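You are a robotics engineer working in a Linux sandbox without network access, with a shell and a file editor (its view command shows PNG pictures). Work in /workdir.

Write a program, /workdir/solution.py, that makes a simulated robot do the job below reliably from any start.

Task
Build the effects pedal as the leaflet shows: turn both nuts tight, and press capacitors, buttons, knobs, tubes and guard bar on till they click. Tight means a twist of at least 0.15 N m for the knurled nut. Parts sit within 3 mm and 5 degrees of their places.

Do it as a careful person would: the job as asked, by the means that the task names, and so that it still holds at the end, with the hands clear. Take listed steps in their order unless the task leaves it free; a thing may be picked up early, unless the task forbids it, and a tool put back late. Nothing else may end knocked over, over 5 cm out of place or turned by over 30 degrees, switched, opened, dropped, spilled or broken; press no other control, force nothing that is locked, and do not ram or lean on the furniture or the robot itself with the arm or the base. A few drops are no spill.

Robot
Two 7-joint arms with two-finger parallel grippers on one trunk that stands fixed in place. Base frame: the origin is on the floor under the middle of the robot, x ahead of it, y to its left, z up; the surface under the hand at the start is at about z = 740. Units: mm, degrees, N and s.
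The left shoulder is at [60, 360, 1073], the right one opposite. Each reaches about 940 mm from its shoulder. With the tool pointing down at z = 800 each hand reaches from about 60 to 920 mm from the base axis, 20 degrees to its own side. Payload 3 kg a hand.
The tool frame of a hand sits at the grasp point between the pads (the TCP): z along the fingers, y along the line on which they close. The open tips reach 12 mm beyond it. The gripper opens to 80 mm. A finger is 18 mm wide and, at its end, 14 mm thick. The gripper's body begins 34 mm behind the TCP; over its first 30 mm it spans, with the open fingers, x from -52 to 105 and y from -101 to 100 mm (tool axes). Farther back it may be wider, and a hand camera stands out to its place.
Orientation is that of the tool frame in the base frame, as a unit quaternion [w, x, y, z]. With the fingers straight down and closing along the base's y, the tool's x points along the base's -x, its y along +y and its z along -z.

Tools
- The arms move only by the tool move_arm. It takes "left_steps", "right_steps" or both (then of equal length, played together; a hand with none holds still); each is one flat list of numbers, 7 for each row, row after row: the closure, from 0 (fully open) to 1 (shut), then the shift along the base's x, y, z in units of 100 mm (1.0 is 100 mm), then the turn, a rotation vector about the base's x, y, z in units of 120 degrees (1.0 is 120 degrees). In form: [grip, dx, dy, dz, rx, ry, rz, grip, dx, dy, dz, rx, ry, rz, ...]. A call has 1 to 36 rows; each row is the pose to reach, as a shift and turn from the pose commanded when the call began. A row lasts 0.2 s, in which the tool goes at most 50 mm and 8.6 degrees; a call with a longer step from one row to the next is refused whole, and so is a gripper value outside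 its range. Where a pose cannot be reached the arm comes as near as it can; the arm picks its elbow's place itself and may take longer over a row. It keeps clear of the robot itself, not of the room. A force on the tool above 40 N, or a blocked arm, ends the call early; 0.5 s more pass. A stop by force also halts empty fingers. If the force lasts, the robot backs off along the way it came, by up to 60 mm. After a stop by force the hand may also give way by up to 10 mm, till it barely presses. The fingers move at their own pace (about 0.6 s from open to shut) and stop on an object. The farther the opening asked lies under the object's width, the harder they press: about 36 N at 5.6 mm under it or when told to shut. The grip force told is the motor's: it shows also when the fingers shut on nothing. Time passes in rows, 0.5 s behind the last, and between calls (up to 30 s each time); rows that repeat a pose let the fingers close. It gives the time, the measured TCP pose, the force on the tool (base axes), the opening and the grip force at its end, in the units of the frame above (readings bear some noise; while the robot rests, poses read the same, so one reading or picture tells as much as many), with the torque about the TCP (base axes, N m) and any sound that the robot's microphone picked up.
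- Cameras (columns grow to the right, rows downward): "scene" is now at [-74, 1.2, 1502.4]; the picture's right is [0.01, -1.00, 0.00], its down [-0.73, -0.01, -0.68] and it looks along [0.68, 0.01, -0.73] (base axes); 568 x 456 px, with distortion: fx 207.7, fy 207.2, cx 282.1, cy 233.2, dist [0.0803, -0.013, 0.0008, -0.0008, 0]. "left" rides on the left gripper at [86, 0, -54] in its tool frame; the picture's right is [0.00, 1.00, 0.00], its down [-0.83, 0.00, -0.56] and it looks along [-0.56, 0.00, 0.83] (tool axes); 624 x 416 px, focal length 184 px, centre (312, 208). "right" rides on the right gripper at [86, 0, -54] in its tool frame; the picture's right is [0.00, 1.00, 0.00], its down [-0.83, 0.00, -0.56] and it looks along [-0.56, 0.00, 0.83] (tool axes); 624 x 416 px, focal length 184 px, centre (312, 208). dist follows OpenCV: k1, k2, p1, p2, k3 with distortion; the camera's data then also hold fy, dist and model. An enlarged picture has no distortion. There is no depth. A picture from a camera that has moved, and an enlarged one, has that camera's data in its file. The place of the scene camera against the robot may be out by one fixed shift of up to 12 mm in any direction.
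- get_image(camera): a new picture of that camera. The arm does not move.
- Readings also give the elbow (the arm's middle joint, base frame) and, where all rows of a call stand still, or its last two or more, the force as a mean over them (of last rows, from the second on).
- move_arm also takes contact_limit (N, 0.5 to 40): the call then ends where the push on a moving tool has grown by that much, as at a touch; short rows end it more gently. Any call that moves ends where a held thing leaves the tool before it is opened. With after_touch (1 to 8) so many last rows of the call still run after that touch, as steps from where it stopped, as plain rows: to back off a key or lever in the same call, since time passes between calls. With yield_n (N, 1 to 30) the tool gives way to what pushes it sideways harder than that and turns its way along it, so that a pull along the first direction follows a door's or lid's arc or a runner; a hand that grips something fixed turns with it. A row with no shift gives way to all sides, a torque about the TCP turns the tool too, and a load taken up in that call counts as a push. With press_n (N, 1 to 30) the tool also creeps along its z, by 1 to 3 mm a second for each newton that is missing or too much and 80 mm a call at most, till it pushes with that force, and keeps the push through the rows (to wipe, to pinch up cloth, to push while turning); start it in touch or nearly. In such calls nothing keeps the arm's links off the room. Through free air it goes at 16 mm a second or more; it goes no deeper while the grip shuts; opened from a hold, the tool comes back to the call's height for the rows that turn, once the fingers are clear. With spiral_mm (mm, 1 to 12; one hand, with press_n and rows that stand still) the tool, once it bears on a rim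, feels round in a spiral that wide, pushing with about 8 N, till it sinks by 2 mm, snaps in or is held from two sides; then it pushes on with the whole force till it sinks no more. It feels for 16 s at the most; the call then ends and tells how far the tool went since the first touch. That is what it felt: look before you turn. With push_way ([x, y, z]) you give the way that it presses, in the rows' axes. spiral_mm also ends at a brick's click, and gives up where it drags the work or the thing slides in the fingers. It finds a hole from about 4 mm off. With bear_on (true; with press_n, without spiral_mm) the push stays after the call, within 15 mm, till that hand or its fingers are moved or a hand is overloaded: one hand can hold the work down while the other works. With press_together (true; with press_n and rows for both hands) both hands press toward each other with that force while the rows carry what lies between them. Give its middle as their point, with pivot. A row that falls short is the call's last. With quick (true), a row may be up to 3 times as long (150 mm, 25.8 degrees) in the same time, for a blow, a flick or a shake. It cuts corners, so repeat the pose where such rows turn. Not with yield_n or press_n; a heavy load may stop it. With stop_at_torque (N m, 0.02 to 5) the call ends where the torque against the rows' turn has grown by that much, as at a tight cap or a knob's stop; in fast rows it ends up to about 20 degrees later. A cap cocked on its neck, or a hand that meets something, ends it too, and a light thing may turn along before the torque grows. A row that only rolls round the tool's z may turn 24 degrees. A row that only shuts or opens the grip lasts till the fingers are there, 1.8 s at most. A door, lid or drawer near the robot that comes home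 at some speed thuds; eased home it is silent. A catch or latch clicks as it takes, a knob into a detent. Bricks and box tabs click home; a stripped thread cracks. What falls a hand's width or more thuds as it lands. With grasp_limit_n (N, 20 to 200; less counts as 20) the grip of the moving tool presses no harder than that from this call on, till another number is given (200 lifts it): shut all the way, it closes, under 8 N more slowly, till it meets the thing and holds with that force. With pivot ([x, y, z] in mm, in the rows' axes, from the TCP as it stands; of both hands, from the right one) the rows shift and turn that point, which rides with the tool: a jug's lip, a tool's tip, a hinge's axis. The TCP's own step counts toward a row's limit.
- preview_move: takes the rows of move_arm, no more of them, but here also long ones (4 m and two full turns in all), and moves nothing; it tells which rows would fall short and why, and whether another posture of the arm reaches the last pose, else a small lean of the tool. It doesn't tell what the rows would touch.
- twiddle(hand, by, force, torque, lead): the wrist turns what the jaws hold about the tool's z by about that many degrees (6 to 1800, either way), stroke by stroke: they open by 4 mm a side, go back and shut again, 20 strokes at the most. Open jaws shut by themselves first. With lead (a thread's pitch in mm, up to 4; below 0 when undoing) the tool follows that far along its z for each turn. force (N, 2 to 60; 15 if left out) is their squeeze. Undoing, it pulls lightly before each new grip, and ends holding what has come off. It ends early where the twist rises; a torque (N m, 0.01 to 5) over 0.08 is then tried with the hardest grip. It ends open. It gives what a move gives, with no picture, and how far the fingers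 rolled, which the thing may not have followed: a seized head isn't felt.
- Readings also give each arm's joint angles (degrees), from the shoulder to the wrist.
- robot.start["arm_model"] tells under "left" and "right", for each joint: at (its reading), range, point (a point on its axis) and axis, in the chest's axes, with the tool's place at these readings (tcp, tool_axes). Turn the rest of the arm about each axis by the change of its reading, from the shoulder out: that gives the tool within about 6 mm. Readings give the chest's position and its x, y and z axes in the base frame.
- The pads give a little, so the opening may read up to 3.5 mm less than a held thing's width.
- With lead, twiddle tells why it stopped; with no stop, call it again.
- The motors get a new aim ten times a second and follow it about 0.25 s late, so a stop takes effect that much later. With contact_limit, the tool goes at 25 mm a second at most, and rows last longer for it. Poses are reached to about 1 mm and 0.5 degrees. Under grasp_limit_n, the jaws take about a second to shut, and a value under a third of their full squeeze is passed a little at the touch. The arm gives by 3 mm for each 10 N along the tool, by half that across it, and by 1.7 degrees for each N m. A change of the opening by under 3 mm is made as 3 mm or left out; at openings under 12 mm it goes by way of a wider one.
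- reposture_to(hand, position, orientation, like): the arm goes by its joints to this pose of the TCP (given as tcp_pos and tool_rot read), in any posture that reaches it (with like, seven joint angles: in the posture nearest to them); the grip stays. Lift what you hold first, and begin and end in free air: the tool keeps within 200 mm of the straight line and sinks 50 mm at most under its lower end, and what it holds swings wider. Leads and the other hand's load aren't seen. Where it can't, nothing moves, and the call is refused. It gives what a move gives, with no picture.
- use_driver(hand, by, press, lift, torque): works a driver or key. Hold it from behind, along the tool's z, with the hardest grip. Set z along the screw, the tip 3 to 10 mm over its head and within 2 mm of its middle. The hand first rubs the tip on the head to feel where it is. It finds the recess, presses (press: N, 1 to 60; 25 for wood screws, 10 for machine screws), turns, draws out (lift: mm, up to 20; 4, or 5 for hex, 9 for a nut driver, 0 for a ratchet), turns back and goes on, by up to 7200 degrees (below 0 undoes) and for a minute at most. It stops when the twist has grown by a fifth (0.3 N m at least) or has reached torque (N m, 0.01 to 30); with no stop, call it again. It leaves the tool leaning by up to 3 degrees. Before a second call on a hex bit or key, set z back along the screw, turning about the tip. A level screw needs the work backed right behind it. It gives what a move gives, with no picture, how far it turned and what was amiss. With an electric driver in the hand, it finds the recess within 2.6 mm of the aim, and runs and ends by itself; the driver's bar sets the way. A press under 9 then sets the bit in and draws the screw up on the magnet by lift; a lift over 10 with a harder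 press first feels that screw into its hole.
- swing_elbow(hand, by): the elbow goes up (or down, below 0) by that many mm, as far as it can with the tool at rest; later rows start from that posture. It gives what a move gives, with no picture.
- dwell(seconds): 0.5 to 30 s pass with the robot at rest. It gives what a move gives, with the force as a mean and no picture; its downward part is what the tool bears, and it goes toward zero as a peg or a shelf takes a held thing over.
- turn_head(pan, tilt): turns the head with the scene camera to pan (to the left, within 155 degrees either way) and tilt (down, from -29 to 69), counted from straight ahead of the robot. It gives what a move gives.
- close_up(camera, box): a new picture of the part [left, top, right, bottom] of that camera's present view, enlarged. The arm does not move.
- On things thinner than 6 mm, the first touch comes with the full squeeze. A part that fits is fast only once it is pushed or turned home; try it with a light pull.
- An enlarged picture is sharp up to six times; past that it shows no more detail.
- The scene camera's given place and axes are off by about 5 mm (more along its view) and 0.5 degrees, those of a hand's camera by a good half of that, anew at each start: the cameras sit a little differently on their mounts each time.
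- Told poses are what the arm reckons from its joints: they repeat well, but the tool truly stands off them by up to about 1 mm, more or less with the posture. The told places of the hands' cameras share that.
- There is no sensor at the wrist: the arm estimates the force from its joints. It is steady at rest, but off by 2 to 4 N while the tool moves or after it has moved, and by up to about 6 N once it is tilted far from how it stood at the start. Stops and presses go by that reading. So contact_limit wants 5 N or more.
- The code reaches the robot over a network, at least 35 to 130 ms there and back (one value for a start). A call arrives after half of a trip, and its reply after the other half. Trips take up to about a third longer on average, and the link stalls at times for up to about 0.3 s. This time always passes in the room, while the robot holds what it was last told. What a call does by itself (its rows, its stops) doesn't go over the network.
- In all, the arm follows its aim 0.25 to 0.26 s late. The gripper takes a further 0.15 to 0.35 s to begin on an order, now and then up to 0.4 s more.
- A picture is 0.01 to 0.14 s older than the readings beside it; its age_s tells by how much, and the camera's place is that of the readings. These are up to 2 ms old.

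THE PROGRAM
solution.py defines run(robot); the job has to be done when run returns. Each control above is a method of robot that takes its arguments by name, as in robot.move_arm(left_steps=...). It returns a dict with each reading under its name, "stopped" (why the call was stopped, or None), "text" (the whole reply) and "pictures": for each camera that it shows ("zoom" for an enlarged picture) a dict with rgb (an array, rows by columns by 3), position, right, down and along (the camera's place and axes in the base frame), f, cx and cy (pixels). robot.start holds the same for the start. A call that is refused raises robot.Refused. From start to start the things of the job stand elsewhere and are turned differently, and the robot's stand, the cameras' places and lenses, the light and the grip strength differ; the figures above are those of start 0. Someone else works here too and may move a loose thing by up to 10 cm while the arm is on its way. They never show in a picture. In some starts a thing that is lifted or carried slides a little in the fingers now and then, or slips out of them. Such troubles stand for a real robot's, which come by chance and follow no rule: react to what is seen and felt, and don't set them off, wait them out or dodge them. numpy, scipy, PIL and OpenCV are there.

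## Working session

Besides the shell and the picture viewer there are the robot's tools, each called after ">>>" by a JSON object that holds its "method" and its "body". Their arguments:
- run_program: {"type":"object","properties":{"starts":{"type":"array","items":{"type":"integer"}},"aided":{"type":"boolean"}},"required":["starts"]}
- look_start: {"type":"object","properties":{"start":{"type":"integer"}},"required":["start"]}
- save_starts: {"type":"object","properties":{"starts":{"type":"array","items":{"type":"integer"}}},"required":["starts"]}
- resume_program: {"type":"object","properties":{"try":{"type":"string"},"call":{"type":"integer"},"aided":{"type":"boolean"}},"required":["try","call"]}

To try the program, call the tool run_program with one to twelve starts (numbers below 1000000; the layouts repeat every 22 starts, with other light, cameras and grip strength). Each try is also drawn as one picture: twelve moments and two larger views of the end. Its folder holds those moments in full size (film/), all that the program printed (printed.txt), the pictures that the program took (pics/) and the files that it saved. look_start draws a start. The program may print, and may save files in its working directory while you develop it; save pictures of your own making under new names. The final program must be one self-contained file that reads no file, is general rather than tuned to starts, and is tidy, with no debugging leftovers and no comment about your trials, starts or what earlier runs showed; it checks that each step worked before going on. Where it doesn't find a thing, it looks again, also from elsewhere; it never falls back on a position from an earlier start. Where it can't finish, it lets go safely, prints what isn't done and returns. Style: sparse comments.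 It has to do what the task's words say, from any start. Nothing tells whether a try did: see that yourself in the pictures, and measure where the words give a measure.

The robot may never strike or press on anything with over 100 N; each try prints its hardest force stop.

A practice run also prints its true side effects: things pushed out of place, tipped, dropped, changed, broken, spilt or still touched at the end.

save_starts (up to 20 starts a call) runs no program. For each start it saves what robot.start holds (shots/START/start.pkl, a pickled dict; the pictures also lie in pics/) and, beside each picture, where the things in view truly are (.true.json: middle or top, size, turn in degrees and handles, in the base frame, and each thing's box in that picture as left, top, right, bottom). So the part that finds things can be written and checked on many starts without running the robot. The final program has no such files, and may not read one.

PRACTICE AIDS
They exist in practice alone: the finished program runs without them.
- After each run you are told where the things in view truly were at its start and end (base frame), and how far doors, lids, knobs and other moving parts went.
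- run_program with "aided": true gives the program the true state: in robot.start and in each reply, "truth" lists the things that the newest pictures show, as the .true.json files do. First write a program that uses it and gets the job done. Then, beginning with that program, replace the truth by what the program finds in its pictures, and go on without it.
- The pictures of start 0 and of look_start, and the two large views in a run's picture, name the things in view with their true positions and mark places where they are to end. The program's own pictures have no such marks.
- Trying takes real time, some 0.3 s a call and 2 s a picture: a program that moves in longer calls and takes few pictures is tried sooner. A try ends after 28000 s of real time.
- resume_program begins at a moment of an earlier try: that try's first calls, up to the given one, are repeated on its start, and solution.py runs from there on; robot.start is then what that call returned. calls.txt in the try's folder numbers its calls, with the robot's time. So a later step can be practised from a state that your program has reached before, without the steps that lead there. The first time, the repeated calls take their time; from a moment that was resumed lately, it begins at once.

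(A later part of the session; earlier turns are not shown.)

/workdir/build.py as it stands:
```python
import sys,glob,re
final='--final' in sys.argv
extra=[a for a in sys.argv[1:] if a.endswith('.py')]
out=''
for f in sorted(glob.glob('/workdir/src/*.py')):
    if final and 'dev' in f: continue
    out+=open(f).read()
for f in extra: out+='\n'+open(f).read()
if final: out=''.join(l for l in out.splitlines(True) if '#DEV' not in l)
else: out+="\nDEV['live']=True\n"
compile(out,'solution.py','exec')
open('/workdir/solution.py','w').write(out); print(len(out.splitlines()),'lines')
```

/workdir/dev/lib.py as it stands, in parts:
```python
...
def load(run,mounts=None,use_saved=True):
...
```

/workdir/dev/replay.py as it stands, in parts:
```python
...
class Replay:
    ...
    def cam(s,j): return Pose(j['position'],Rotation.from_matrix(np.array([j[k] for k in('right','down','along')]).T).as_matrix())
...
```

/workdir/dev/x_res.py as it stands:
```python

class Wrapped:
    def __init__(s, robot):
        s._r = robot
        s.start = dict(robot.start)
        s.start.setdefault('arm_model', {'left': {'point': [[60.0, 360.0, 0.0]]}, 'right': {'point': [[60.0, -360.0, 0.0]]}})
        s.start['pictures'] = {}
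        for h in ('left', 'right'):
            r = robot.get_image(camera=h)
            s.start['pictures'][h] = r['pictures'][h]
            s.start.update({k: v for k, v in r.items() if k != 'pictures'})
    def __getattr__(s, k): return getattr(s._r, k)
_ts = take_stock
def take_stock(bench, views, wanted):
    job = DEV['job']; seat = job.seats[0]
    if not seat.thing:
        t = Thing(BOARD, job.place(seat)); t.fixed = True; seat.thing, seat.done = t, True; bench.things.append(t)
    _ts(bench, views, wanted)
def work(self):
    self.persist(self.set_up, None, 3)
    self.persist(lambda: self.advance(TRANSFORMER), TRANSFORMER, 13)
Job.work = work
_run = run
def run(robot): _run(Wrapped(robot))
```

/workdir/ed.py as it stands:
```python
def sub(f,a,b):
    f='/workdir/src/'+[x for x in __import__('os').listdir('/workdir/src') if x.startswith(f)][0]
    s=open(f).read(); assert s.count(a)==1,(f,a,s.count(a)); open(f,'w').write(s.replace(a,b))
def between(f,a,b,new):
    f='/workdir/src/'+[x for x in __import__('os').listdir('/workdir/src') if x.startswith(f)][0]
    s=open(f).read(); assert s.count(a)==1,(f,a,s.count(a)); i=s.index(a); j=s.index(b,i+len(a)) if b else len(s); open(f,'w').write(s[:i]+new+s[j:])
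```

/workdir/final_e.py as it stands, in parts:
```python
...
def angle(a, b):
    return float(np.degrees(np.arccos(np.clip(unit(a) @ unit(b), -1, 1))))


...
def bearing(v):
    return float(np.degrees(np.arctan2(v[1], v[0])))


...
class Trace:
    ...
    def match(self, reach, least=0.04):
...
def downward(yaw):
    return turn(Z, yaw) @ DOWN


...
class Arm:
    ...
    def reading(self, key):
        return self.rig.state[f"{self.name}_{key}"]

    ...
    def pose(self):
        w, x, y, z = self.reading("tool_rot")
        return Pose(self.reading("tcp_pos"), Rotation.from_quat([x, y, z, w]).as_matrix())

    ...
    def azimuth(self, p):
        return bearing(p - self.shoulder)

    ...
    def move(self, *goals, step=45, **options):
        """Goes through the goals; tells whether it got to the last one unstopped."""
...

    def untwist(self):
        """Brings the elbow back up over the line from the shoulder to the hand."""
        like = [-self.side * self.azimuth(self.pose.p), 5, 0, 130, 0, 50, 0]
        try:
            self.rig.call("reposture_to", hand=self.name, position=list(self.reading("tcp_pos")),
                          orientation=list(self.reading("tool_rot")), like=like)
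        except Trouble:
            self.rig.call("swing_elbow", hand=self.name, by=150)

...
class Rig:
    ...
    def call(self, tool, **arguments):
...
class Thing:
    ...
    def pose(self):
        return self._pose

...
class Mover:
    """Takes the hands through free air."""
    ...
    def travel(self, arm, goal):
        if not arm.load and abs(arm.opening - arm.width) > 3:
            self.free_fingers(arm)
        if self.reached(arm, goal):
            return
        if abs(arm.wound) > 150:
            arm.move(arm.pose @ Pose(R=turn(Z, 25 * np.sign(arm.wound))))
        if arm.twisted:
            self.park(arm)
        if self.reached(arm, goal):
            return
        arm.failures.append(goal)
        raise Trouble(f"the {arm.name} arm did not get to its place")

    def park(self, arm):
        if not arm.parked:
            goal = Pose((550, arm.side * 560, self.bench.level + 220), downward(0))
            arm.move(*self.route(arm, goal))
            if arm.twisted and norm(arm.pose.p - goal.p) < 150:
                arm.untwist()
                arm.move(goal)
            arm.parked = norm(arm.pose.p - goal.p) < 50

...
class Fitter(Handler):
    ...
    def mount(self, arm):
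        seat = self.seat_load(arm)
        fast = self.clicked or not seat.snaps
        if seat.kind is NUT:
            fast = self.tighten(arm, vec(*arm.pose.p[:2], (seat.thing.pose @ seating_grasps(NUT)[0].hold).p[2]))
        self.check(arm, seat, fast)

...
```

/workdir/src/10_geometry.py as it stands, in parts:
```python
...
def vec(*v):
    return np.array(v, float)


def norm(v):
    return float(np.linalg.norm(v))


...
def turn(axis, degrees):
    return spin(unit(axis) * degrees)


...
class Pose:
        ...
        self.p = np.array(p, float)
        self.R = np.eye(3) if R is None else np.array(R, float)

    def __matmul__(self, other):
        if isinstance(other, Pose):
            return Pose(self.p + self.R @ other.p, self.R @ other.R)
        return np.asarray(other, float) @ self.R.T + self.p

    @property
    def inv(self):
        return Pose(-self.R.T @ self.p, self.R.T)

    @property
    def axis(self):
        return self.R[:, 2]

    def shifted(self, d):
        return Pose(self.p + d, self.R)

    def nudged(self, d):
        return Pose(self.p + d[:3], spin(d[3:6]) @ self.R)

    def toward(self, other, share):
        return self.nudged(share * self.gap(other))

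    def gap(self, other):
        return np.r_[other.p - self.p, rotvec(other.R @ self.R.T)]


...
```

```bash
cd /workdir; python - <<'EOF'
import re,glob,pickle,numpy as np
s=pickle.load(open('shots/5/start.pkl','rb'))
for h in ('left','right'):
    m=s['arm_model'][h]; print(h,{k:v for k,v in m.items()})
rows=[]
for f in glob.glob('runs/0[123]*/log.txt'):
    for l in open(f):
        m=re.match(r'  \.(\d+) move (\w) \[(.*?)\].* j \[(.*?)\]',l)
        if m: rows.append((f.split('/')[1],int(m[1]),m[2],[float(v) for v in m[3].split(',')],[int(v) for v in m[4].split(',')]))
J=np.array([r[4] for r in rows]); print(len(J))
print('j6 pct',np.percentile(J[:,5],[0,0.1,0.5,1,5,50]),'|j5|',np.percentile(abs(J[:,4]),[50,90,99,99.9,100]))
last=None
for r in rows:
    if (r[4][5]<12 or abs(r[4][4])>85) and (last is None or last[0]!=r[0] or r[1]-last[1]>6): print(r); last=r
EOF
```

```text
left {'at': [12.77, 13.38, 4.25, 112.19, -1.21, 54.5, 17.64], 'range': [[-164.0, 164.0], [-99.0, 99.0], [-164.0, 164.0], [6.0, 174.0], [-164.0, 164.0], [-33.0, 179.0], [-209.0, 119.0]], 'point': [[60.0, 360.0, 0.0], [60.0, 360.0, 0.0], [131.3, 343.8, 307.4], [208.0, 320.2, 288.4], [552.1, 212.8, 132.3], [552.1, 212.8, 132.3], [635.9, 186.2, 25.3]], 'axis': [[0.0, 0.0, -1.0], [0.221, 0.9753, 0.0], [-0.2258, 0.0512, -0.9728], [0.2908, 0.9566, -0.0172], [-0.7757, 0.2462, 0.5811], [0.3026, 0.9531, 0.0], [0.0005, -0.0002, 1.0]], 'slides': [False, False, False, False, False, False, False], 'tcp': [635.9, 186.2, -74.7], 'tool_axes': [[-1.0, -0.0004, 0.0005], [-0.0004, 1.0, 0.0002], [-0.0005, 0.0002, -1.0]]}
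right {'at': [13.61, -6.52, 5.55, 130.63, 0.77, 55.86, 18.69], 'range': [[-164.0, 164.0], [-99.0, 99.0], [-164.0, 164.0], [6.0, 174.0], [-164.0, 164.0], [-33.0, 179.0], [-209.0, 119.0]], 'point': [[60.0, -360.0, 0.0], [60.0, -360.0, 0.0], [25.1, -368.4, 314.0], [102.5, -341.5, 323.3], [447.1, -223.7, 176.1], [447.1, -223.7, 176.1], [530.5, -195.5, 69.1]], 'axis': [[0.0, 0.0, 1.0], [-0.2352, 0.9719, 0.0], [-0.1103, -0.0267, 0.9935], [-0.3276, 0.9448, -0.011], [0.784, 0.2653, -0.5612], [-0.3205, 0.9472, 0.0001], [0.0, 0.0001, -1.0]], 'slides': [False, False, False, False, False, False, False], 'tcp': [530.5, -195.5, -30.9], 'tool_axes': [[-1.0, -0.0001, 0.0], [-0.0001, 1.0, 0.0001], [0.0, 0.0001, -1.0]]}
44535
j6 pct [-33. -29.  -1.   6.  17.  43.] |j5| [ 16.  47.  78. 141. 150.]
('031_start52', 75, 'r', [499.5, -79.0, 805.8], [28, 25, 11, 131, -86, 45, -34])
('031_start52', 82, 'r', [499.2, -77.4, 764.1], [29, 32, 10, 128, -90, 45, -29])
('031_start52', 89, 'r', [482.8, -21.9, 778.3], [-11, 43, 39, 124, -130, 12, 96])
('031_start52', 143, 'r', [490.4, -15.1, 805.6], [15, 34, 33, 123, -86, 59, -36])
('031_start52', 150, 'r', [489.4, -13.6, 763.8], [18, 40, 30, 121, -91, 59, -32])
('031_start52', 157, 'r', [483.0, -21.5, 778.2], [-17, 46, 44, 125, -127, 16, 90])
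('012_start10', 39, 'l', [639.9, 20.6, 806.0], [16, 40, 13, 114, -3, 3, -16])
('012_start10', 46, 'l', [639.7, 21.0, 805.8], [16, 40, 13, 114, -4, 3, -16])
('012_start10', 370, 'r', [809.1, -102.5, 807.9], [23, 54, -4, 85, 4, 9, 2])
('012_start10', 377, 'r', [808.6, -101.5, 764.9], [23, 60, -4, 83, 4, 5, 3])
('023_start14', 73, 'r', [659.1, -239.7, 844.9], [49, 40, -41, 133, -20, -28, -44])
('023_start14', 80, 'r', [687.5, -240.0, 814.1], [44, 46, -37, 125, -20, -27, -42])
('023_start14', 100, 'r', [426.8, -139.3, 764.8], [21, 22, 6, 147, -18, 11, 91])
('018_start7', 469, 'r', [451.7, -186.1, 761.3], [0, 24, 16, 146, -35, 11, -118])
('018_start7', 514, 'r', [428.0, -360.0, 790.2], [17, 12, -12, 159, 18, 8, -53])
('018_start7', 521, 'r', [445.7, -347.5, 754.6], [19, 21, -9, 153, 33, 6, -31])
('029_start36', 107, 'l', [490.6, -4.7, 763.8], [42, 33, -4, 126, -27, 11, 65])
('029_start36', 576, 'r', [415.9, -231.2, 786.9], [5, 13, 10, 158, -17, 8, -27])
('031_start48', 86, 'r', [479.6, 4.9, 808.2], [64, 29, -26, 128, -77, 8, 118])
('031_start48', 93, 'r', [479.8, 4.9, 807.4], [86, 36, -46, 133, -46, -3, 97])
('031_start48', 152, 'r', [481.3, 5.3, 809.2], [88, 37, -46, 135, -31, -3, 84])
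('031_start48', 159, 'r', [480.9, 5.2, 807.7], [88, 37, -46, 135, -30, -3, 83])
('018_start2', 35, 'l', [461.0, 146.8, 778.9], [9, 22, 15, 146, -4, 9, -96])
('018_start2', 83, 'r', [633.0, -304.2, 780.3], [-2, 32, 7, 127, 0, 9, -19])
('018_start2', 101, 'r', [589.9, 66.9, 877.6], [-23, 61, 63, 114, 22, 9, -99])
('018_start2', 130, 'r', [590.4, 67.2, 877.7], [-30, 74, 66, 114, -28, 10, -61])
('018_start2', 142, 'r', [590.4, 67.2, 877.5], [-30, 74, 66, 114, -28, 10, -61])
('018_start2', 313, 'r', [384.6, -171.7, 793.3], [31, 11, 0, 159, 2, 9, 28])
('018_start2', 323, 'r', [383.7, -172.0, 794.0], [32, 11, -1, 159, 2, 9, 28])
('018_start2', 330, 'r', [399.4, -167.0, 782.0], [86, 32, -50, 163, -18, -23, 35])
('034_start5', 60, 'l', [574.0, -19.1, 806.1], [27, 35, 8, 121, -2, 0, -9])
('034_start5', 67, 'l', [572.0, -18.4, 804.6], [26, 35, 8, 122, -3, -1, -9])
('034_start19', 68, 'l', [551.5, 338.8, 775.7], [0, 25, 2, 140, -9, 7, -18])
('022_start36', 107, 'l', [491.3, -4.5, 764.4], [42, 33, -4, 126, -26, 11, 65])
('022_start36', 501, 'r', [589.8, 121.4, 876.3], [-9, 55, 53, 107, 0, 11, -68])
('022_start36', 512, 'r', [589.6, 121.5, 876.3], [-9, 55, 53, 107, 0, 11, -68])
('019_start19', 48, 'l', [551.6, 338.8, 775.5], [0, 25, 1, 140, -6, 7, -20])
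('019_start19', 836, 'r', [561.0, 53.3, 807.4], [49, 40, 0, 116, -128, 60, 21])
('019_start19', 843, 'r', [598.0, 8.4, 868.9], [50, 39, -7, 124, -147, 82, 37])
('019_start19', 850, 'r', [596.7, 32.3, 844.5], [51, 45, -6, 119, -145, 86, 37])
('019_start19', 857, 'r', [611.4, 6.5, 875.6], [50, 41, -8, 122, -149, 86, 39])
('019_start19', 864, 'r', [598.9, 33.0, 844.1], [52, 46, -6, 118, -146, 88, 38])
('019_start19', 871, 'r', [611.3, 6.5, 875.8], [51, 41, -9, 122, -149, 86, 39])
('019_start19', 878, 'r', [597.1, 36.2, 843.4], [52, 46, -6, 118, -146, 87, 38])
('022_start41', 48, 'l', [552.3, 339.6, 775.7], [0, 25, 1, 140, -5, 8, -21])
('029_start10', 40, 'l', [639.3, 20.7, 805.5], [49, 40, -19, 112, -10, 8, 46])
('029_start10', 47, 'l', [639.8, 20.4, 804.8], [49, 40, -19, 112, -10, 8, 46])
('029_start10', 971, 'l', [593.1, -12.3, 893.2], [51, 28, -23, 114, 88, 45, -57])
('029_start10', 978, 'l', [594.2, -45.2, 870.5], [51, 33, -21, 110, 90, 43, -56])
('022_start43', 241, 'r', [478.6, -200.0, 765.0], [10, 23, 7, 144, -13, 11, -29])
('022_start43', 318, 'r', [468.9, -329.2, 780.2], [1, 17, 2, 152, -4, 11, -37])
('031_start45', 66, 'r', [543.1, -95.5, 809.6], [34, 33, -18, 133, -58, -26, 37])
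('031_start45', 73, 'r', [543.0, -96.2, 808.7], [29, 32, -13, 134, -53, -24, 30])
('031_start45', 124, 'r', [488.0, 0.7, 806.4], [16, 35, 34, 121, -86, 61, -36])
('031_start45', 131, 'r', [489.0, 1.2, 764.7], [17, 42, 32, 118, -90, 62, -32])
('031_start45', 138, 'r', [543.6, -96.3, 779.1], [-22, 45, 38, 121, -122, 7, 77])
('012_start13', 245, 'r', [623.8, 24.8, 809.0], [15, 41, 18, 111, 3, 7, -35])
('012_start13', 252, 'r', [622.9, 26.9, 810.3], [15, 41, 18, 111, 2, 6, -34])
('021_start27', 501, 'r', [755.6, -262.0, 807.5], [8, 42, -1, 105, -6, 11, 14])
('021_start27', 508, 'r', [755.5, -261.8, 807.7], [8, 42, -1, 105, -6, 11, 14])
('029_start46', 36, 'l', [462.1, 147.9, 778.6], [8, 22, 15, 145, -4, 10, -96])
('029_start46', 84, 'r', [632.5, -303.4, 785.1], [0, 31, 4, 127, 4, 10, -21])
('029_start46', 102, 'r', [590.1, 67.9, 877.7], [-20, 57, 61, 113, 34, 11, -107])
('029_start46', 136, 'r', [590.4, 67.5, 878.1], [-29, 72, 66, 114, -22, 10, -66])
('029_start46', 147, 'r', [590.0, 67.6, 877.9], [-29, 72, 66, 114, -22, 10, -66])
('029_start46', 428, 'r', [398.6, -177.2, 799.9], [-29, 19, 48, 152, -117, 22, -26])
('029_start46', 435, 'r', [400.1, -172.5, 758.8], [-24, 29, 44, 150, -125, 31, -29])
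('022_start38', 40, 'l', [574.1, 61.0, 806.5], [12, 32, 15, 130, -7, -4, -14])
('022_start38', 47, 'l', [574.5, 61.2, 804.6], [12, 32, 15, 130, -7, -5, -13])
('022_start38', 482, 'r', [531.6, -191.2, 807.2], [-10, 23, 25, 140, -11, 11, -35])
('022_start38', 489, 'r', [532.3, -190.4, 766.5], [-4, 29, 19, 138, -15, 6, -33])
('018_start4', 36, 'l', [455.6, 181.6, 776.0], [12, 20, 10, 149, -1, 8, -116])
('018_start4', 75, 'r', [416.5, -187.4, 796.6], [22, 12, 2, 155, -3, 11, 8])
('018_start4', 82, 'r', [426.6, -180.7, 779.9], [26, 17, 0, 152, 2, 11, 28])
('018_start4', 121, 'r', [415.4, -331.8, 805.2], [-29, 8, 28, 162, -22, 11, -21])
('018_start4', 128, 'r', [415.3, -331.8, 762.9], [-17, 18, 12, 157, -43, 6, -5])
('022_start37', 44, 'l', [550.0, 164.6, 815.3], [26, 22, -5, 137, -9, 9, 29])
('022_start37', 51, 'l', [549.7, 164.9, 773.8], [27, 28, -6, 136, -10, 4, 30])
('028_start5', 268, 'r', [759.7, -238.8, 845.7], [32, 45, -29, 110, -32, -16, -36])
('028_start5', 275, 'r', [787.9, -240.4, 814.3], [26, 51, -25, 102, -32, -15, -37])
('021_start25', 423, 'r', [453.8, -163.6, 764.6], [12, 23, 10, 145, -19, 11, -34])
('021_start25', 443, 'r', [382.8, -198.7, 790.0], [10, 11, 11, 161, -17, 7, -20])
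('021_start25', 450, 'r', [395.7, -183.4, 776.1], [24, 15, 2, 157, -2, 8, 32])
('021_start25', 574, 'r', [405.4, -309.6, 798.4], [-26, 9, 27, 162, -31, 10, 14])
('021_start25', 581, 'r', [406.0, -310.6, 756.1], [-10, 19, 7, 157, -54, 4, 33])
('022_start42', 42, 'l', [517.5, 341.6, 818.8], [-9, 14, 8, 148, -21, 11, -111])
('022_start42', 49, 'l', [519.0, 338.6, 777.0], [-3, 22, 1, 145, -28, 5, -104])
('022_start42', 105, 'r', [555.6, -24.5, 779.0], [33, 34, 0, 123, -3, 10, 7])
('021_start26', 36, 'l', [455.1, 181.6, 776.4], [8, 20, 12, 148, -7, 9, -112])
('021_start26', 84, 'r', [426.2, -182.5, 784.6], [21, 16, 3, 152, -2, 11, 31])
('021_start26', 133, 'r', [415.3, -332.8, 784.6], [-31, 14, 25, 159, -43, 9, -5])
('021_start26', 413, 'r', [429.7, -264.8, 787.6], [-2, 13, 12, 157, -15, 10, -34])
('021_start26', 505, 'r', [412.4, -128.7, 762.8], [24, 21, 6, 148, -8, 10, 47])
('031_start51', 88, 'l', [502.9, 61.9, 808.5], [-11, 35, 34, 124, -131, 3, 98])
('031_start51', 95, 'l', [502.6, 62.1, 808.1], [-18, 38, 41, 126, -125, 8, 88])
('031_start51', 152, 'l', [537.8, -65.9, 764.5], [24, 50, 29, 102, -86, 64, -41])
('031_start51', 159, 'l', [502.5, 61.9, 780.2], [-21, 45, 43, 125, -128, 13, 87])
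('029_start48', 36, 'l', [455.5, 180.8, 776.0], [16, 20, 7, 148, 3, 9, -120])
('029_start48', 84, 'r', [425.8, -181.6, 784.1], [22, 16, 2, 153, -1, 11, 30])
('029_start48', 125, 'r', [414.3, -332.9, 804.9], [-39, 9, 36, 161, -29, 11, -16])
('029_start48', 132, 'r', [415.4, -332.2, 762.9], [-23, 19, 16, 156, -51, 7, 1])
('029_start48', 463, 'r', [430.2, -264.5, 788.5], [-10, 14, 18, 156, -25, 10, -27])
('029_start48', 551, 'r', [411.8, -128.3, 763.5], [12, 22, 15, 148, -24, 11, 58])
('022_start35', 354, 'r', [624.1, -34.3, 809.1], [16, 37, 12, 118, -1, 1, -18])
('022_start35', 361, 'r', [624.1, -34.5, 806.8], [16, 37, 13, 119, -1, 1, -18])
('019_start14', 1265, 'r', [416.6, -231.9, 787.6], [20, 13, 0, 158, 4, 8, -43])
('021_start22', 260, 'r', [476.9, -331.6, 777.5], [-12, 19, 12, 150, -19, 11, -27])
('021_start22', 466, 'r', [480.4, -246.2, 764.4], [1, 23, 10, 146, -18, 11, -31])
('012_start9', 87, 'l', [275.0, 35.9, 779.8], [34, 16, 16, 154, -28, 11, -12])
('012_start9', 200, 'r', [390.7, -239.0, 806.8], [-13, 7, 28, 163, -17, 11, -27])
('012_start9', 207, 'r', [390.2, -238.8, 764.8], [2, 17, 8, 159, -38, 4, -11])
('012_start9', 236, 'r', [275.1, -85.7, 816.9], [34, 3, 15, 164, -6, 11, -43])
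('012_start9', 243, 'r', [276.7, -89.6, 775.9], [41, 13, 5, 162, -16, 3, -27])
('012_start9', 644, 'r', [590.0, 117.6, 875.8], [-109, -44, 140, 100, 95, 53, -115])
('012_start9', 657, 'r', [590.4, 117.5, 875.8], [-109, -44, 140, 100, 95, 53, -115])
('012_start9', 705, 'l', [324.7, 75.1, 786.6], [38, 14, 6, 155, -8, 11, 8])
('021_start23', 79, 'r', [395.8, -181.0, 788.3], [24, 13, 2, 158, -4, 8, 31])
('021_start23', 86, 'r', [404.4, -183.8, 782.7], [-16, 21, 41, 160, 22, -8, 20])
('021_start23', 138, 'l', [426.5, 307.6, 797.1], [26, 10, -14, 159, 17, 10, -44])
('021_start23', 145, 'l', [450.6, 294.3, 779.5], [-1, 16, 7, 154, -14, 8, -172])
('021_start23', 689, 'l', [474.1, -45.8, 809.1], [44, 28, 0, 128, 1, 10, -2])
('021_start23', 696, 'l', [475.1, -46.9, 808.3], [42, 28, 2, 128, 1, 11, -2])
('022_start76', 40, 'l', [639.2, 20.8, 806.2], [44, 39, -14, 111, -21, 10, 54])
('022_start76', 47, 'l', [638.0, 21.0, 804.5], [44, 39, -15, 112, -20, 9, 54])
('022_start76', 178, 'r', [809.1, -139.0, 844.6], [7, 50, 6, 86, -81, 11, -3])
('029_start47', 540, 'r', [382.1, -197.2, 790.6], [12, 11, 10, 161, -15, 8, -22])
('029_start47', 551, 'r', [403.5, -182.4, 754.5], [-4, 24, 20, 151, -51, 10, -111])
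('029_start47', 663, 'r', [404.5, -309.4, 797.5], [-30, 10, 30, 161, -37, 10, 19])
('029_start47', 670, 'r', [405.4, -310.6, 756.0], [-16, 20, 12, 156, -58, 6, 36])
('021_start24', 36, 'l', [461.8, 146.7, 778.8], [9, 22, 15, 145, -5, 10, -96])
('021_start24', 84, 'r', [632.8, -303.6, 785.1], [-2, 31, 6, 127, 0, 10, -17])
('021_start24', 91, 'r', [590.1, 66.5, 878.4], [-23, 60, 63, 114, 23, 9, -99])
('021_start24', 102, 'r', [590.2, 66.4, 878.2], [-23, 60, 63, 114, 22, 9, -99])
('021_start24', 145, 'r', [590.0, 66.5, 878.1], [-30, 74, 66, 114, -28, 10, -61])
('021_start24', 156, 'r', [589.8, 66.9, 877.3], [-30, 74, 66, 114, -28, 10, -61])
('021_start24', 383, 'r', [383.9, -172.4, 792.7], [24, 11, 4, 159, -4, 9, 33])
('021_start24', 390, 'r', [399.3, -175.7, 783.2], [56, 20, -28, 144, -138, 6, 3])
('021_start24', 443, 'r', [435.8, -255.3, 806.7], [19, 10, -2, 157, 4, 11, -47])
('021_start33', 83, 'r', [492.6, -67.4, 810.8], [31, 22, 1, 138, -16, 9, 28])
('021_start33', 90, 'r', [493.3, -68.7, 811.2], [30, 22, 1, 138, -15, 9, 27])
('021_start33', 175, 'r', [500.8, -318.0, 776.9], [22, 21, -11, 147, 25, 9, -15])
('021_start33', 503, 'r', [753.4, -315.9, 807.7], [-1, 41, 5, 107, 5, 11, -17])
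('021_start33', 510, 'r', [753.9, -316.0, 765.4], [-1, 47, 5, 104, 5, 7, -18])
('031_start47', 77, 'r', [483.2, -66.9, 808.7], [-13, 34, 36, 128, -134, 5, 102])
('031_start47', 84, 'r', [482.4, -66.0, 807.8], [-21, 38, 44, 130, -129, 10, 92])
('018_start0', 90, 'l', [537.7, 20.4, 777.6], [51, 34, -14, 125, -7, 9, 47])
('018_start0', 232, 'r', [477.9, -331.7, 764.3], [-10, 21, 10, 149, -20, 10, -25])
('018_start0', 449, 'r', [482.1, -246.2, 764.7], [4, 22, 7, 146, -14, 11, -34])
('018_start0', 496, 'r', [710.7, -289.9, 844.0], [30, 40, -29, 124, -24, -24, -50])
('018_start0', 503, 'r', [738.5, -289.8, 814.1], [26, 46, -26, 116, -24, -24, -49])
('018_start10', 40, 'l', [638.9, 20.0, 805.7], [40, 39, -10, 114, -9, 3, 27])
('018_start10', 47, 'l', [640.9, 20.6, 806.4], [40, 39, -10, 113, -8, 4, 26])
('018_start10', 163, 'r', [810.5, -139.1, 844.7], [12, 49, 0, 86, -75, 9, -5])
('018_start10', 170, 'r', [836.9, -139.9, 813.3], [10, 57, 1, 77, -72, 9, -10])
('010_start2', 36, 'l', [460.7, 147.8, 778.2], [9, 22, 15, 146, -5, 10, -96])
('010_start2', 80, 'r', [633.4, -304.3, 805.5], [-2, 28, 7, 128, 1, 11, -19])
('010_start2', 91, 'l', [590.0, 40.3, 903.7], [1, 29, 16, 118, 89, 60, -145])
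('010_start2', 98, 'l', [588.0, 9.0, 893.5], [3, 32, 17, 116, 91, 57, -146])
('012_start1', 82, 'r', [396.6, -181.6, 788.1], [22, 13, 4, 157, -6, 8, 32])
('012_start1', 89, 'r', [407.4, -177.0, 779.4], [26, 16, 1, 155, 0, 8, 49])
('012_start1', 131, 'l', [449.1, 293.2, 779.7], [17, 16, -5, 155, 10, 7, -190])
('012_start17', 251, 'r', [500.9, -97.8, 801.9], [87, 44, -59, 140, -52, -20, 84])
('012_start17', 258, 'r', [503.1, -103.0, 759.7], [84, 53, -56, 138, -46, -25, 84])
('023_start2', 56, 'r', [659.8, -289.6, 845.1], [34, 35, -30, 135, -15, -29, -58])
('023_start2', 63, 'r', [687.0, -290.0, 813.6], [30, 43, -27, 127, -15, -30, -56])
('012_start12', 57, 'l', [675.9, 115.9, 832.3], [30, 40, -1, 120, 31, -24, -19])
('012_start12', 64, 'l', [675.0, 119.3, 791.6], [27, 46, 0, 118, 27, -28, -17])
('022_start54', 179, 'r', [809.1, -139.5, 844.7], [11, 49, 0, 86, -76, 8, -5])
('022_start54', 186, 'r', [837.1, -139.4, 813.3], [9, 58, 3, 77, -71, 10, -12])
('018_start5', 466, 'r', [712.2, -9.6, 813.5], [-14, 90, 83, 70, -87, 83, -208])
('018_start5', 473, 'r', [712.1, -11.0, 875.4], [-15, 89, 91, 72, -89, 91, -208])
('018_start5', 480, 'r', [709.5, -15.1, 876.7], [-16, 89, 91, 73, -89, 91, -208])
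('018_start5', 487, 'r', [709.1, -17.6, 876.3], [-16, 89, 90, 74, -89, 91, -208])
('018_start5', 494, 'r', [707.9, -21.6, 876.8], [-17, 90, 92, 75, -91, 92, -208])
('018_start5', 501, 'r', [707.1, -27.8, 877.9], [-18, 90, 92, 76, -91, 91, -208])
('018_start5', 508, 'r', [706.4, -32.3, 877.7], [-19, 90, 92, 77, -91, 91, -208])
('018_start6', 60, 'l', [468.7, 240.8, 778.6], [6, 19, 7, 149, -13, 11, -26])
('018_start6', 86, 'l', [451.4, 138.6, 754.6], [32, 25, -1, 144, 4, 10, 26])
('012_start0', 90, 'l', [538.0, 20.5, 778.3], [52, 34, -15, 125, -4, 9, 44])
('012_start0', 217, 'r', [477.2, -331.8, 775.7], [-11, 19, 11, 150, -18, 11, -27])
('012_start0', 517, 'r', [417.5, -276.7, 801.3], [-15, 10, 23, 160, -22, 11, -110])
('012_start0', 942, 'r', [704.0, -275.2, 805.3], [14, 36, -2, 115, 39, 6, -45])
('012_start0', 964, 'r', [704.5, -274.5, 806.2], [2, 36, 6, 118, 17, 3, -29])
('012_start0', 971, 'r', [705.2, -274.4, 764.1], [2, 42, 7, 115, 17, 0, -30])
('012_start0', 978, 'r', [540.2, 35.4, 775.7], [39, 38, 5, 120, 36, -3, -39])
('029_start45', 79, 'r', [396.6, -181.5, 788.5], [25, 13, 2, 158, -3, 8, 30])
('029_start45', 86, 'r', [408.4, -178.0, 779.7], [28, 16, 0, 155, 2, 9, 47])
('029_start45', 122, 'l', [426.2, 307.2, 796.9], [28, 10, -15, 159, 17, 10, -44])
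('029_start45', 129, 'l', [450.5, 293.7, 779.9], [0, 16, 6, 154, -14, 8, -173])
('029_start45', 639, 'l', [507.9, 79.4, 807.8], [104, 52, -58, 139, 2, 4, -94])
('029_start45', 646, 'l', [507.5, 80.0, 764.6], [99, 57, -52, 137, 2, 0, -91])
('021_start32', 40, 'l', [640.2, 20.5, 805.6], [47, 40, -17, 112, -15, 9, 50])
('021_start32', 47, 'l', [641.0, 20.4, 803.8], [46, 40, -17, 111, -14, 9, 49])
('021_start32', 168, 'r', [811.1, -139.0, 844.8], [15, 50, -3, 86, -70, 6, -8])
('021_start32', 175, 'r', [838.1, -139.2, 813.5], [13, 57, -1, 77, -66, 8, -13])
('021_start32', 195, 'r', [610.0, -99.1, 809.6], [49, 37, -26, 130, -17, -19, 36])
('021_start32', 202, 'r', [609.2, -99.4, 809.3], [48, 37, -25, 130, -17, -18, 35])
('021_start32', 737, 'l', [589.5, -59.2, 889.5], [55, 33, -25, 108, 86, 46, -120])
('029_start40', 84, 'l', [522.5, 267.9, 809.1], [42, 29, -36, 152, -30, -30, -55])
('029_start40', 91, 'l', [543.6, 263.8, 771.7], [37, 37, -31, 145, -31, -31, -53])
('021_start28', 61, 'l', [467.3, 242.3, 778.2], [5, 19, 7, 149, -12, 11, -27])
('021_start28', 85, 'l', [453.6, 140.2, 776.3], [30, 21, -1, 146, -6, 9, 36])
('018_start11', 55, 'r', [466.5, -77.6, 804.7], [1, 24, 29, 136, -140, 22, 52])
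('018_start11', 62, 'r', [490.6, -68.2, 771.2], [1, 32, 28, 131, -142, 25, 50])
('018_start11', 151, 'r', [503.4, -317.9, 754.8], [9, 24, -2, 144, 6, 10, 0])
('018_start11', 465, 'r', [753.5, -317.1, 807.8], [-3, 41, 7, 107, 0, 11, -14])
('018_start11', 472, 'r', [753.5, -317.7, 765.5], [-3, 47, 7, 104, 0, 8, -14])
('018_start11', 513, 'r', [556.7, -1.4, 808.7], [10, 35, 22, 126, -2, 0, -30])
('018_start11', 520, 'r', [555.4, -1.4, 807.1], [10, 35, 22, 126, -2, 0, -30])
('018_start11', 573, 'r', [603.1, -61.8, 805.5], [33, 34, -4, 126, -3, -5, 9])
('018_start11', 636, 'r', [602.9, -61.2, 805.7], [39, 34, -5, 124, 33, -4, -21])
('018_start11', 644, 'r', [602.3, -61.2, 806.2], [40, 34, -6, 124, 33, -3, -21])
('018_start11', 652, 'r', [602.6, -61.3, 806.0], [40, 34, -5, 124, 33, -3, -21])
('018_start11', 660, 'r', [602.4, -61.3, 805.9], [40, 34, -5, 124, 34, -3, -21])
('018_start11', 668, 'r', [603.2, -62.4, 805.9], [41, 34, -6, 123, 34, -3, -21])
('018_start11', 676, 'r', [602.7, -61.1, 806.3], [40, 34, -5, 124, 34, -3, -22])
('018_start11', 684, 'r', [602.6, -61.0, 805.8], [41, 34, -6, 123, 35, -3, -22])
('018_start11', 692, 'r', [603.0, -60.9, 805.8], [39, 34, -5, 123, 36, -3, -23])
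('018_start11', 700, 'r', [602.5, -60.9, 806.2], [41, 34, -6, 123, 34, -3, -22])
('028_start40', 264, 'r', [809.9, -239.6, 844.7], [21, 48, -18, 100, -25, -9, -48])
('028_start40', 271, 'r', [837.8, -239.6, 814.5], [17, 55, -14, 90, -25, -7, -49])
('029_start52', 62, 'l', [454.4, 309.1, 773.0], [16, 18, -13, 152, -50, 7, -65])
('029_start52', 105, 'r', [404.4, -273.1, 812.2], [8, 5, 5, 163, -3, 11, -43])
('029_start52', 112, 'r', [403.6, -277.5, 776.4], [9, 13, 2, 162, -5, 2, -43])
('029_start52', 140, 'l', [507.1, 98.6, 785.0], [36, 26, -7, 136, -26, 11, 70])
('029_start52', 147, 'l', [589.3, -87.0, 877.4], [-24, 68, 64, 113, -8, 8, -75])
('029_start52', 158, 'l', [589.3, -87.1, 877.4], [-24, 68, 64, 113, -8, 8, -75])
('029_start52', 312, 'r', [430.9, -191.5, 780.5], [45, 18, -15, 152, 24, 11, -68])
('018_start1', 78, 'r', [396.1, -181.6, 787.6], [22, 13, 4, 158, -5, 8, 32])
('018_start1', 85, 'r', [407.5, -177.8, 779.8], [25, 15, 1, 155, 1, 10, 48])
('018_start1', 124, 'l', [450.5, 293.3, 779.8], [18, 16, -6, 155, 14, 7, -194])
('018_start1', 581, 'l', [508.1, 80.7, 807.3], [89, 38, -49, 138, -5, 5, -98])
('018_start1', 588, 'l', [507.2, 79.9, 764.7], [84, 44, -44, 136, -5, 0, -96])
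('018_start1', 612, 'l', [589.9, -88.9, 875.2], [52, 37, -22, 106, 100, 54, -130])
('018_start1', 625, 'l', [589.8, -88.7, 875.4], [52, 37, -22, 106, 100, 54, -130])
('029_start51', 158, 'r', [539.3, -65.7, 763.9], [1, 37, 23, 125, -48, 11, 20])
('029_start51', 482, 'r', [441.4, -184.7, 778.2], [35, 18, -8, 150, 13, 11, 25])
('029_start51', 540, 'r', [452.1, -363.2, 791.1], [5, 13, -4, 156, 6, 10, -124])
('029_start51', 547, 'r', [444.4, -347.0, 780.9], [32, 17, -22, 154, 35, 11, -31])
('010_start0', 238, 'r', [477.5, -332.2, 774.7], [-10, 19, 10, 150, -17, 11, -28])
('010_start0', 368, 'r', [481.2, -246.6, 764.6], [3, 22, 8, 146, -15, 10, -33])
('010_start0', 463, 'r', [704.7, -274.2, 805.4], [10, 36, 0, 116, 33, 5, -42])
('010_start0', 470, 'r', [700.4, -274.2, 764.9], [5, 42, 7, 115, 35, -3, -43])
('023_start5', 56, 'r', [759.3, -240.1, 845.0], [29, 44, -25, 112, -19, -16, -51])
('023_start5', 63, 'r', [787.0, -239.8, 813.9], [26, 50, -21, 104, -19, -14, -50])
('018_start9', 64, 'l', [421.5, 136.1, 778.6], [16, 19, 11, 149, -21, 11, -20])
('018_start9', 71, 'l', [421.9, -9.5, 839.4], [-33, 90, 86, 126, -91, 87, -208])
('018_start9', 78, 'l', [534.3, 144.9, 795.2], [-52, 81, 77, 125, -89, 72, -198])
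('018_start9', 85, 'l', [534.8, 145.9, 826.3], [-54, 82, 81, 126, -88, 77, -208])
('018_start9', 92, 'l', [534.8, 145.9, 826.3], [-54, 82, 81, 126, -88, 77, -208])
('018_start9', 99, 'l', [534.8, 145.9, 826.3], [-54, 82, 81, 126, -88, 77, -208])
('018_start9', 106, 'l', [534.8, 145.9, 826.3], [-54, 82, 81, 126, -88, 77, -208])
('018_start9', 113, 'l', [534.8, 145.9, 826.3], [-54, 82, 81, 126, -88, 77, -208])
('018_start9', 120, 'l', [534.8, 145.9, 826.3], [-54, 82, 81, 126, -88, 77, -208])
('018_start9', 127, 'l', [534.8, 145.9, 826.3], [-54, 82, 81, 126, -88, 77, -208])
('018_start9', 134, 'l', [534.8, 145.9, 826.3], [-54, 82, 81, 126, -88, 77, -208])
('018_start9', 141, 'l', [534.8, 145.9, 826.3], [-54, 82, 81, 126, -88, 77, -208])
('010_start9', 62, 'l', [421.6, 136.5, 779.2], [16, 19, 11, 149, -17, 11, -22])
('010_start9', 85, 'l', [275.8, 36.5, 780.0], [34, 16, 15, 154, -28, 10, -12])
('038_start137', 61, 'r', [584.2, 65.6, 812.1], [24, 40, 10, 113, -30, 0, 16])
('038_start137', 68, 'r', [583.9, 64.7, 811.8], [29, 40, 4, 115, -30, -7, 18])
('022_start39', 45, 'r', [619.9, -134.2, 763.6], [12, 37, 8, 120, 1, 11, -27])
('022_start39', 338, 'r', [501.6, -108.0, 801.5], [45, 26, -20, 130, -111, 2, -19])
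('022_start39', 345, 'r', [501.2, -102.8, 759.0], [45, 32, -17, 126, -120, 7, -16])
('012_start16', 40, 'l', [574.4, 59.4, 805.3], [0, 35, 26, 129, -7, 0, -32])
('012_start16', 47, 'l', [575.8, 58.9, 806.6], [0, 35, 26, 128, -7, 0, -32])
('012_start16', 376, 'r', [530.3, -191.0, 807.7], [-3, 21, 20, 141, 0, 10, -44])
('012_start16', 383, 'r', [530.5, -190.6, 807.0], [-2, 22, 19, 141, 0, 10, -43])
('021_start29', 146, 'r', [540.2, -63.2, 764.2], [2, 37, 22, 125, -45, 11, 18])
('021_start29', 449, 'r', [441.5, -184.2, 780.9], [29, 18, -3, 150, 5, 11, 31])
('021_start29', 507, 'r', [452.9, -363.9, 791.4], [7, 13, -6, 155, 7, 10, -125])
('021_start29', 517, 'r', [446.0, -347.1, 754.0], [28, 23, -16, 151, 42, 9, -37])
('018_start8', 38, 'l', [453.2, 309.3, 773.8], [20, 18, -16, 152, -51, 7, -64])
('018_start8', 82, 'l', [506.8, 97.8, 805.4], [59, 25, -25, 138, 3, 10, 48])
('018_start8', 89, 'l', [506.0, 98.3, 773.1], [54, 30, -20, 136, 6, 7, 46])
('018_start8', 120, 'r', [406.6, -272.9, 812.2], [36, 6, -19, 162, 9, 11, -52])
('018_start8', 127, 'r', [404.5, -278.1, 777.1], [26, 14, -7, 161, 23, 4, -63])
('018_start8', 252, 'r', [432.2, -191.5, 776.0], [26, 18, 0, 152, 5, 9, -55])
('018_start8', 356, 'r', [482.8, -209.5, 764.7], [10, 23, 6, 144, -14, 11, -29])
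('018_start8', 456, 'l', [489.2, 59.1, 806.0], [32, 23, 1, 139, -5, 3, 4])
('018_start8', 500, 'l', [490.3, 59.7, 805.7], [34, 23, 0, 139, -1, 4, 1])
('018_start8', 567, 'l', [489.7, 59.6, 806.0], [52, 24, -12, 137, 31, 6, -23])
('018_start8', 575, 'l', [489.9, 58.9, 805.2], [53, 24, -13, 137, 34, 7, -26])
('018_start8', 583, 'l', [489.2, 59.1, 806.3], [54, 24, -14, 137, 34, 6, -26])
('018_start8', 591, 'l', [489.5, 59.8, 806.2], [54, 24, -13, 137, 37, 6, -29])
('018_start8', 599, 'l', [489.3, 59.1, 805.9], [57, 25, -15, 137, 37, 7, -28])
('018_start8', 607, 'l', [489.2, 58.9, 805.8], [58, 25, -16, 137, 38, 7, -29])
('018_start8', 615, 'l', [489.4, 58.9, 805.4], [60, 25, -18, 136, 41, 9, -31])
('021_start30', 62, 'l', [454.5, 309.7, 774.1], [13, 18, -10, 151, -54, 9, -62])
('021_start30', 106, 'l', [506.9, 99.2, 805.0], [51, 23, -19, 138, -7, 10, 56])
('021_start30', 113, 'l', [507.1, 98.9, 763.1], [48, 30, -16, 136, -6, 6, 55])
('021_start30', 147, 'r', [406.5, -274.1, 811.8], [35, 6, -18, 162, 10, 11, -53])
('021_start30', 154, 'r', [404.3, -277.0, 777.2], [25, 14, -6, 161, 22, 4, -62])
('021_start30', 209, 'r', [430.9, -192.5, 780.9], [36, 17, -8, 153, 17, 9, -63])
('022_start40', 57, 'l', [522.9, 267.3, 808.3], [42, 30, -37, 152, -31, -32, -54])
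('022_start40', 64, 'l', [543.2, 262.8, 770.9], [39, 37, -33, 145, -30, -32, -52])
('028_start2', 281, 'r', [659.7, -289.1, 845.6], [42, 39, -41, 133, -26, -31, -43])
('028_start2', 288, 'r', [688.1, -290.5, 814.0], [37, 46, -37, 125, -26, -30, -41])
('029_start44', 255, 'r', [477.5, -331.7, 777.6], [-11, 19, 11, 150, -18, 11, -27])
('029_start44', 568, 'r', [709.2, -289.1, 844.4], [40, 45, -44, 120, -42, -28, -26])
('029_start44', 575, 'r', [736.6, -290.1, 812.7], [34, 51, -39, 112, -41, -27, -25])
('029_start44', 597, 'r', [589.9, 69.5, 874.5], [-21, 59, 62, 113, 30, 10, -105])
('029_start44', 608, 'r', [589.8, 69.4, 874.5], [-21, 59, 62, 113, 30, 10, -105])
('029_start44', 735, 'r', [531.7, 62.1, 874.4], [-23, 52, 59, 125, -10, 5, -63])
('029_start44', 746, 'r', [531.8, 62.6, 874.7], [-23, 52, 59, 125, -10, 5, -62])
('031_start44', 71, 'r', [476.0, -331.9, 780.0], [33, 21, -19, 145, -88, 35, -19])
('031_start44', 80, 'r', [529.1, 35.1, 782.0], [56, 37, -19, 117, -69, 10, 111])
('031_start44', 144, 'r', [529.4, 34.8, 808.8], [78, 39, -37, 125, -22, 1, 73])
('031_start44', 151, 'r', [529.3, 34.4, 807.3], [78, 40, -37, 125, -21, 1, 73])
('034_start18', 77, 'l', [523.9, 266.7, 810.5], [44, 29, -39, 152, -32, -29, -52])
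('034_start18', 84, 'l', [543.1, 262.0, 771.8], [40, 38, -34, 145, -32, -33, -50])
('029_start50', 61, 'l', [468.2, 242.2, 778.7], [4, 19, 8, 149, -13, 11, -26])
('029_start50', 602, 'l', [536.0, 103.0, 809.6], [38, 26, -2, 127, 99, 5, -106])
('029_start50', 609, 'l', [537.0, 103.8, 808.5], [38, 26, -3, 127, 100, 5, -108])
('034_start10', 60, 'l', [638.9, 20.1, 806.2], [52, 41, -21, 112, -5, 8, 43])
('034_start10', 67, 'l', [638.5, 19.7, 806.6], [52, 41, -21, 113, -4, 8, 43])
('034_start10', 262, 'r', [608.8, -99.6, 804.9], [-4, 36, 27, 118, -106, 24, -65])
('034_start10', 269, 'r', [609.4, -99.9, 803.6], [-3, 36, 26, 118, -105, 24, -66])
('023_start10', 57, 'r', [810.3, -139.0, 844.7], [32, 51, -22, 93, -25, -3, -39])
('023_start10', 64, 'r', [837.3, -139.0, 813.4], [28, 59, -19, 83, -24, 0, -40])
('021_start31', 98, 'l', [275.0, 36.7, 781.2], [31, 16, 18, 154, -29, 11, -11])
('021_start31', 216, 'r', [390.0, -238.2, 807.0], [-13, 7, 29, 163, -18, 11, -26])
('021_start31', 223, 'r', [389.4, -239.2, 765.0], [0, 17, 10, 159, -36, 4, -12])
('021_start31', 290, 'r', [276.8, -90.1, 805.9], [16, 7, 29, 164, -17, 10, -27])
('021_start31', 297, 'r', [277.0, -89.2, 764.2], [34, 17, 7, 160, -38, 2, -10])
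('021_start31', 367, 'r', [338.1, -89.9, 784.8], [19, 15, 18, 155, -26, 10, 3])
('021_start31', 530, 'l', [319.0, 75.3, 763.0], [24, 20, 15, 153, -32, 9, 26])
('022_start34', 136, 'r', [624.5, -5.5, 809.3], [62, 42, -27, 113, 13, 9, 30])
('022_start34', 143, 'r', [626.3, -3.8, 808.6], [62, 43, -28, 112, 13, 10, 31])
```

```bash
cd /workdir/dev; python - <<'EOF'
from replay import *
r=Replay('039_start154',154%22)
for f,c in list(zip(r.fs,r.calls))[-8:]:
    j=json.load(open(f[:-3]+'json')); t=r.cam(j)@r.mount['right'].inv
    print(c,t.p,t.axis,angle(t.axis,-Z),bearing(t.axis))
EOF
```

```text
627 [727.29 -28.93 879.83] [-0.    0.01 -1.  ] 0.41108413233598856 128.39346484086036
628 [727.29 -28.9  879.95] [-0.    0.01 -1.  ] 0.41773653686106427 126.0379088052124
630 [697.04 -80.83 849.55] [ 0. -0. -1.] 0.24819561843711507 -38.551520723875
631 [697.04 -80.83 849.45] [ 0. -0. -1.] 0.24259777059284954 -38.40371340202179
643 [697.82 -80.72 884.09] [ 0.    0.01 -1.  ] 0.40525074134501304 48.049270637367755
645 [ 684.81 -253.68  810.45] [ 0.  0. -1.] 0.08939059463943891 74.14070603298761
647 [ 705.71 -274.41  806.  ] [ 0.36  0.13 -0.92] 22.623095784734982 19.022517472653874
657 [526.06  34.91 806.35] [ 0.29  0.29 -0.91] 24.02113417118876 44.70449531632802
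```

```bash
cd /workdir; cat > /tmp/e.py <<'EOF'
from ed import *
sub('30','''    def untwist(self):
        """Brings the elbow back up over the line from the shoulder to the hand."""
        like = [-self.side * self.azimuth(self.pose.p), 5, 0, 130, 0, 50, 0]
        try:
            self.rig.call("reposture_to", hand=self.name, position=list(self.reading("tcp_pos")),
                          orientation=list(self.reading("tool_rot")), like=like)
        except Trouble:
''','''    @property
    def overturned(self):
        """Whether the wrist has flipped over, so that the tool can't come upright."""
        joints = self.reading("joint angles")
        return abs(joints[4]) > 90 and joints[5] < -20

    def straightened(self, degrees):
        """The tool's attitude with an overturned wrist bent less."""
        return self.pose.R @ turn(turn(Z, self.side * self.reading("joint angles")[6]) @ Y, degrees)

    def untwist(self, pose):
        """Goes to the pose in the usual posture, with the elbow over the line from the shoulder to the hand."""
        x, y, z, w = map(float, Rotation.from_matrix(pose.R).as_quat())
        like = [-self.side * self.azimuth(pose.p), 5, 0, 130, 0, 50, 0]
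        try:
            self.rig.call("reposture_to", hand=self.name, position=pose.p.tolist(), orientation=[w, x, y, z], like=like)
        except Trouble:
''')
sub('60','''        if arm.twisted:
            self.park(arm)
''','''        if arm.twisted or arm.overturned:
            self.park(arm)
''')
sub('60','''            if arm.twisted and norm(arm.pose.p - goal.p) < 150:
                arm.untwist()
                arm.move(goal)
''','''            if arm.overturned:
                arm.move(Pose(vec(*arm.pose.p[:2], goal.p[2] + 30), arm.straightened(28)), step=20)
                arm.untwist(goal)
            elif arm.twisted and norm(arm.pose.p - goal.p) < 150:
                arm.untwist(arm.pose)
                arm.move(goal)
''')
EOF
PYTHONPATH=/workdir python /tmp/e.py
python - <<'EOF'
s=open('/workdir/dev/x_res.py').read()
s=s[:s.index('_ts = take_stock')]
s+='''
def run(robot):
    m = Mover(Wrapped(robot))
    DEV['job'] = m
    arm = m.arms[1]
    m.arms[0].parked = True
    m.travel(arm, Pose((528, 0, 900), downward(0)))
    print(arm.pose.p, arm.reading('joint angles'))
'''
open('/workdir/dev/x_wrist.py','w').write(s)
EOF
python build.py dev/x_wrist.py; sed -n 1,60p src/10_geometry.py | grep -n "def turn" -A4
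```

```text
2668 lines
37:def turn(axis, degrees):
38-    return spin(unit(axis) * degrees)
39-
40-
41-def rotvec(R):
```

>>> {"method": "resume_program", "body": {"try": "039_start154", "call": 665}}

```text
start 154: the program ran to its end; ended at 1233 s after 7 calls; force stops 0; side effects: none; picture: runs/041_start154/film.png
truly, at the start (base frame, mm): circuit board middle [557.0, 211.0, 777.0], turned 63.0 degrees; transformer middle [524.0, -37.0, 761.0], turned 139.0 degrees; pedal cover middle [690.0, 185.0, 772.0], turned -90.0 degrees; blue capacitor middle [772.0, -10.0, 756.0], turned 145.0 degrees; blue capacitor middle [723.0, 53.0, 756.0], turned 123.0 degrees; knurled nut middle [533.0, -301.0, 754.0], turned 96.0 degrees; knurled nut middle [477.0, -332.0, 754.0], turned -31.0 degrees; foot button middle [755.0, -173.0, 756.0], turned 64.0 degrees; foot button middle [672.0, -335.0, 756.0], turned 96.0 degrees; cream knob middle [481.0, -246.0, 757.0], turned -93.0 degrees; yellow knob middle [792.0, -274.0, 757.0], turned -60.0 degrees; teal knob middle [829.0, -319.0, 749.0], turned -103.0 degrees; amplifier tube middle [483.0, -104.0, 759.0], turned -49.0 degrees; amplifier tube middle [705.0, -274.0, 759.0], turned 110.0 degrees; guard bar middle [740.0, -290.0, 783.0], turned -90.0 degrees; pedal base middle [655.0, -60.0, 783.0], turned -90.0 degrees
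truly, at the end (base frame, mm): circuit board middle [684.0, -57.0, 787.0], turned -90.0 degrees; pedal cover middle [657.0, -57.0, 778.0], turned -90.0 degrees; knurled nut middle [622.0, -5.0, 802.0], turned 109.0 degrees; knurled nut middle [621.0, -109.0, 802.0], turned -10.0 degrees; foot button middle [622.0, -5.0, 816.0], turned 34.0 degrees; foot button middle [621.0, -109.0, 816.0], turned 127.0 degrees; cream knob middle [665.0, -13.0, 807.0], turned -108.0 degrees; yellow knob middle [665.0, -57.0, 807.0], turned 0.0 degrees; teal knob middle [664.0, -101.0, 807.0], turned 143.0 degrees; amplifier tube middle [697.0, -81.0, 811.0], turned -43.0 degrees; amplifier tube middle [527.0, 37.0, 759.0], turned 136.0 degrees; guard bar middle [741.0, -290.0, 783.0], turned -90.0 degrees; pedal base middle [657.0, -57.0, 783.0], turned -90.0 degrees; pedal kit board middle [636.0, -60.0, 749.0], turned -90.0 degrees; leaflet middle [943.0, -115.0, 873.0], turned -91.0 degrees; teal t-shirt middle [929.0, 432.0, 783.0], its own corners (two of the hem, then the upper outer ends) [[1021.0, 442.0, 743.0], [918.0, 417.0, 743.0], [1012.0, 544.0, 755.0], [997.0, 373.0, 741.0]], the middle of its top edge [819.0, 464.0, 745.0], 12% lying open
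[527.8   1.5 899.3] [7.6, 23.7, 30.9, 117.9, -17.5, 42.8, 49.5]
```

```bash
cd /workdir; cut -c1-300 runs/041_start154/log.txt
```

```text
  .1 move r [527.7, 30.5, 864.4] F [-0.1, 0.9, 1.5] w 79.4 j [28, 41, 17, 88, 162, -33, -191]  right hand out of reach, approached as far as the arm can: row 2 (row 2: joint 5, 6 at its end (1 is at the shoulder); short by 5.0 mm and 6.0 degrees)
  .2 move r [531.4, -107.0, 887.0] F [0.0, 1.3, 1.0] w 79.4 j [6, 31, 25, 104, 164, -32, -190]  right hand out of reach, approached as far as the arm can: row 4 (row 4: joint 5, 6 at its end (1 is at the shoulder); short by 11.0 mm and 2.0 degrees)
  .3 move r [531.1, -107.1, 999.2] F [-1.3, -0.1, 0.4] w 79.4 j [-45, 14, 75, 124, 164, -9, -190] 
  .4 repo r [549.9, -560.7, 969.0] F [-0.1, 2.3, -0.1] w 79.4 j [-39, 4, 17, 129, -2, 46, -20] 
  .5 move r [527.8, 1.5, 899.3] F [-1.2, 0.5, 0.9] w 79.4 j [7, 23, 30, 117, -17, 42, 49] 
```

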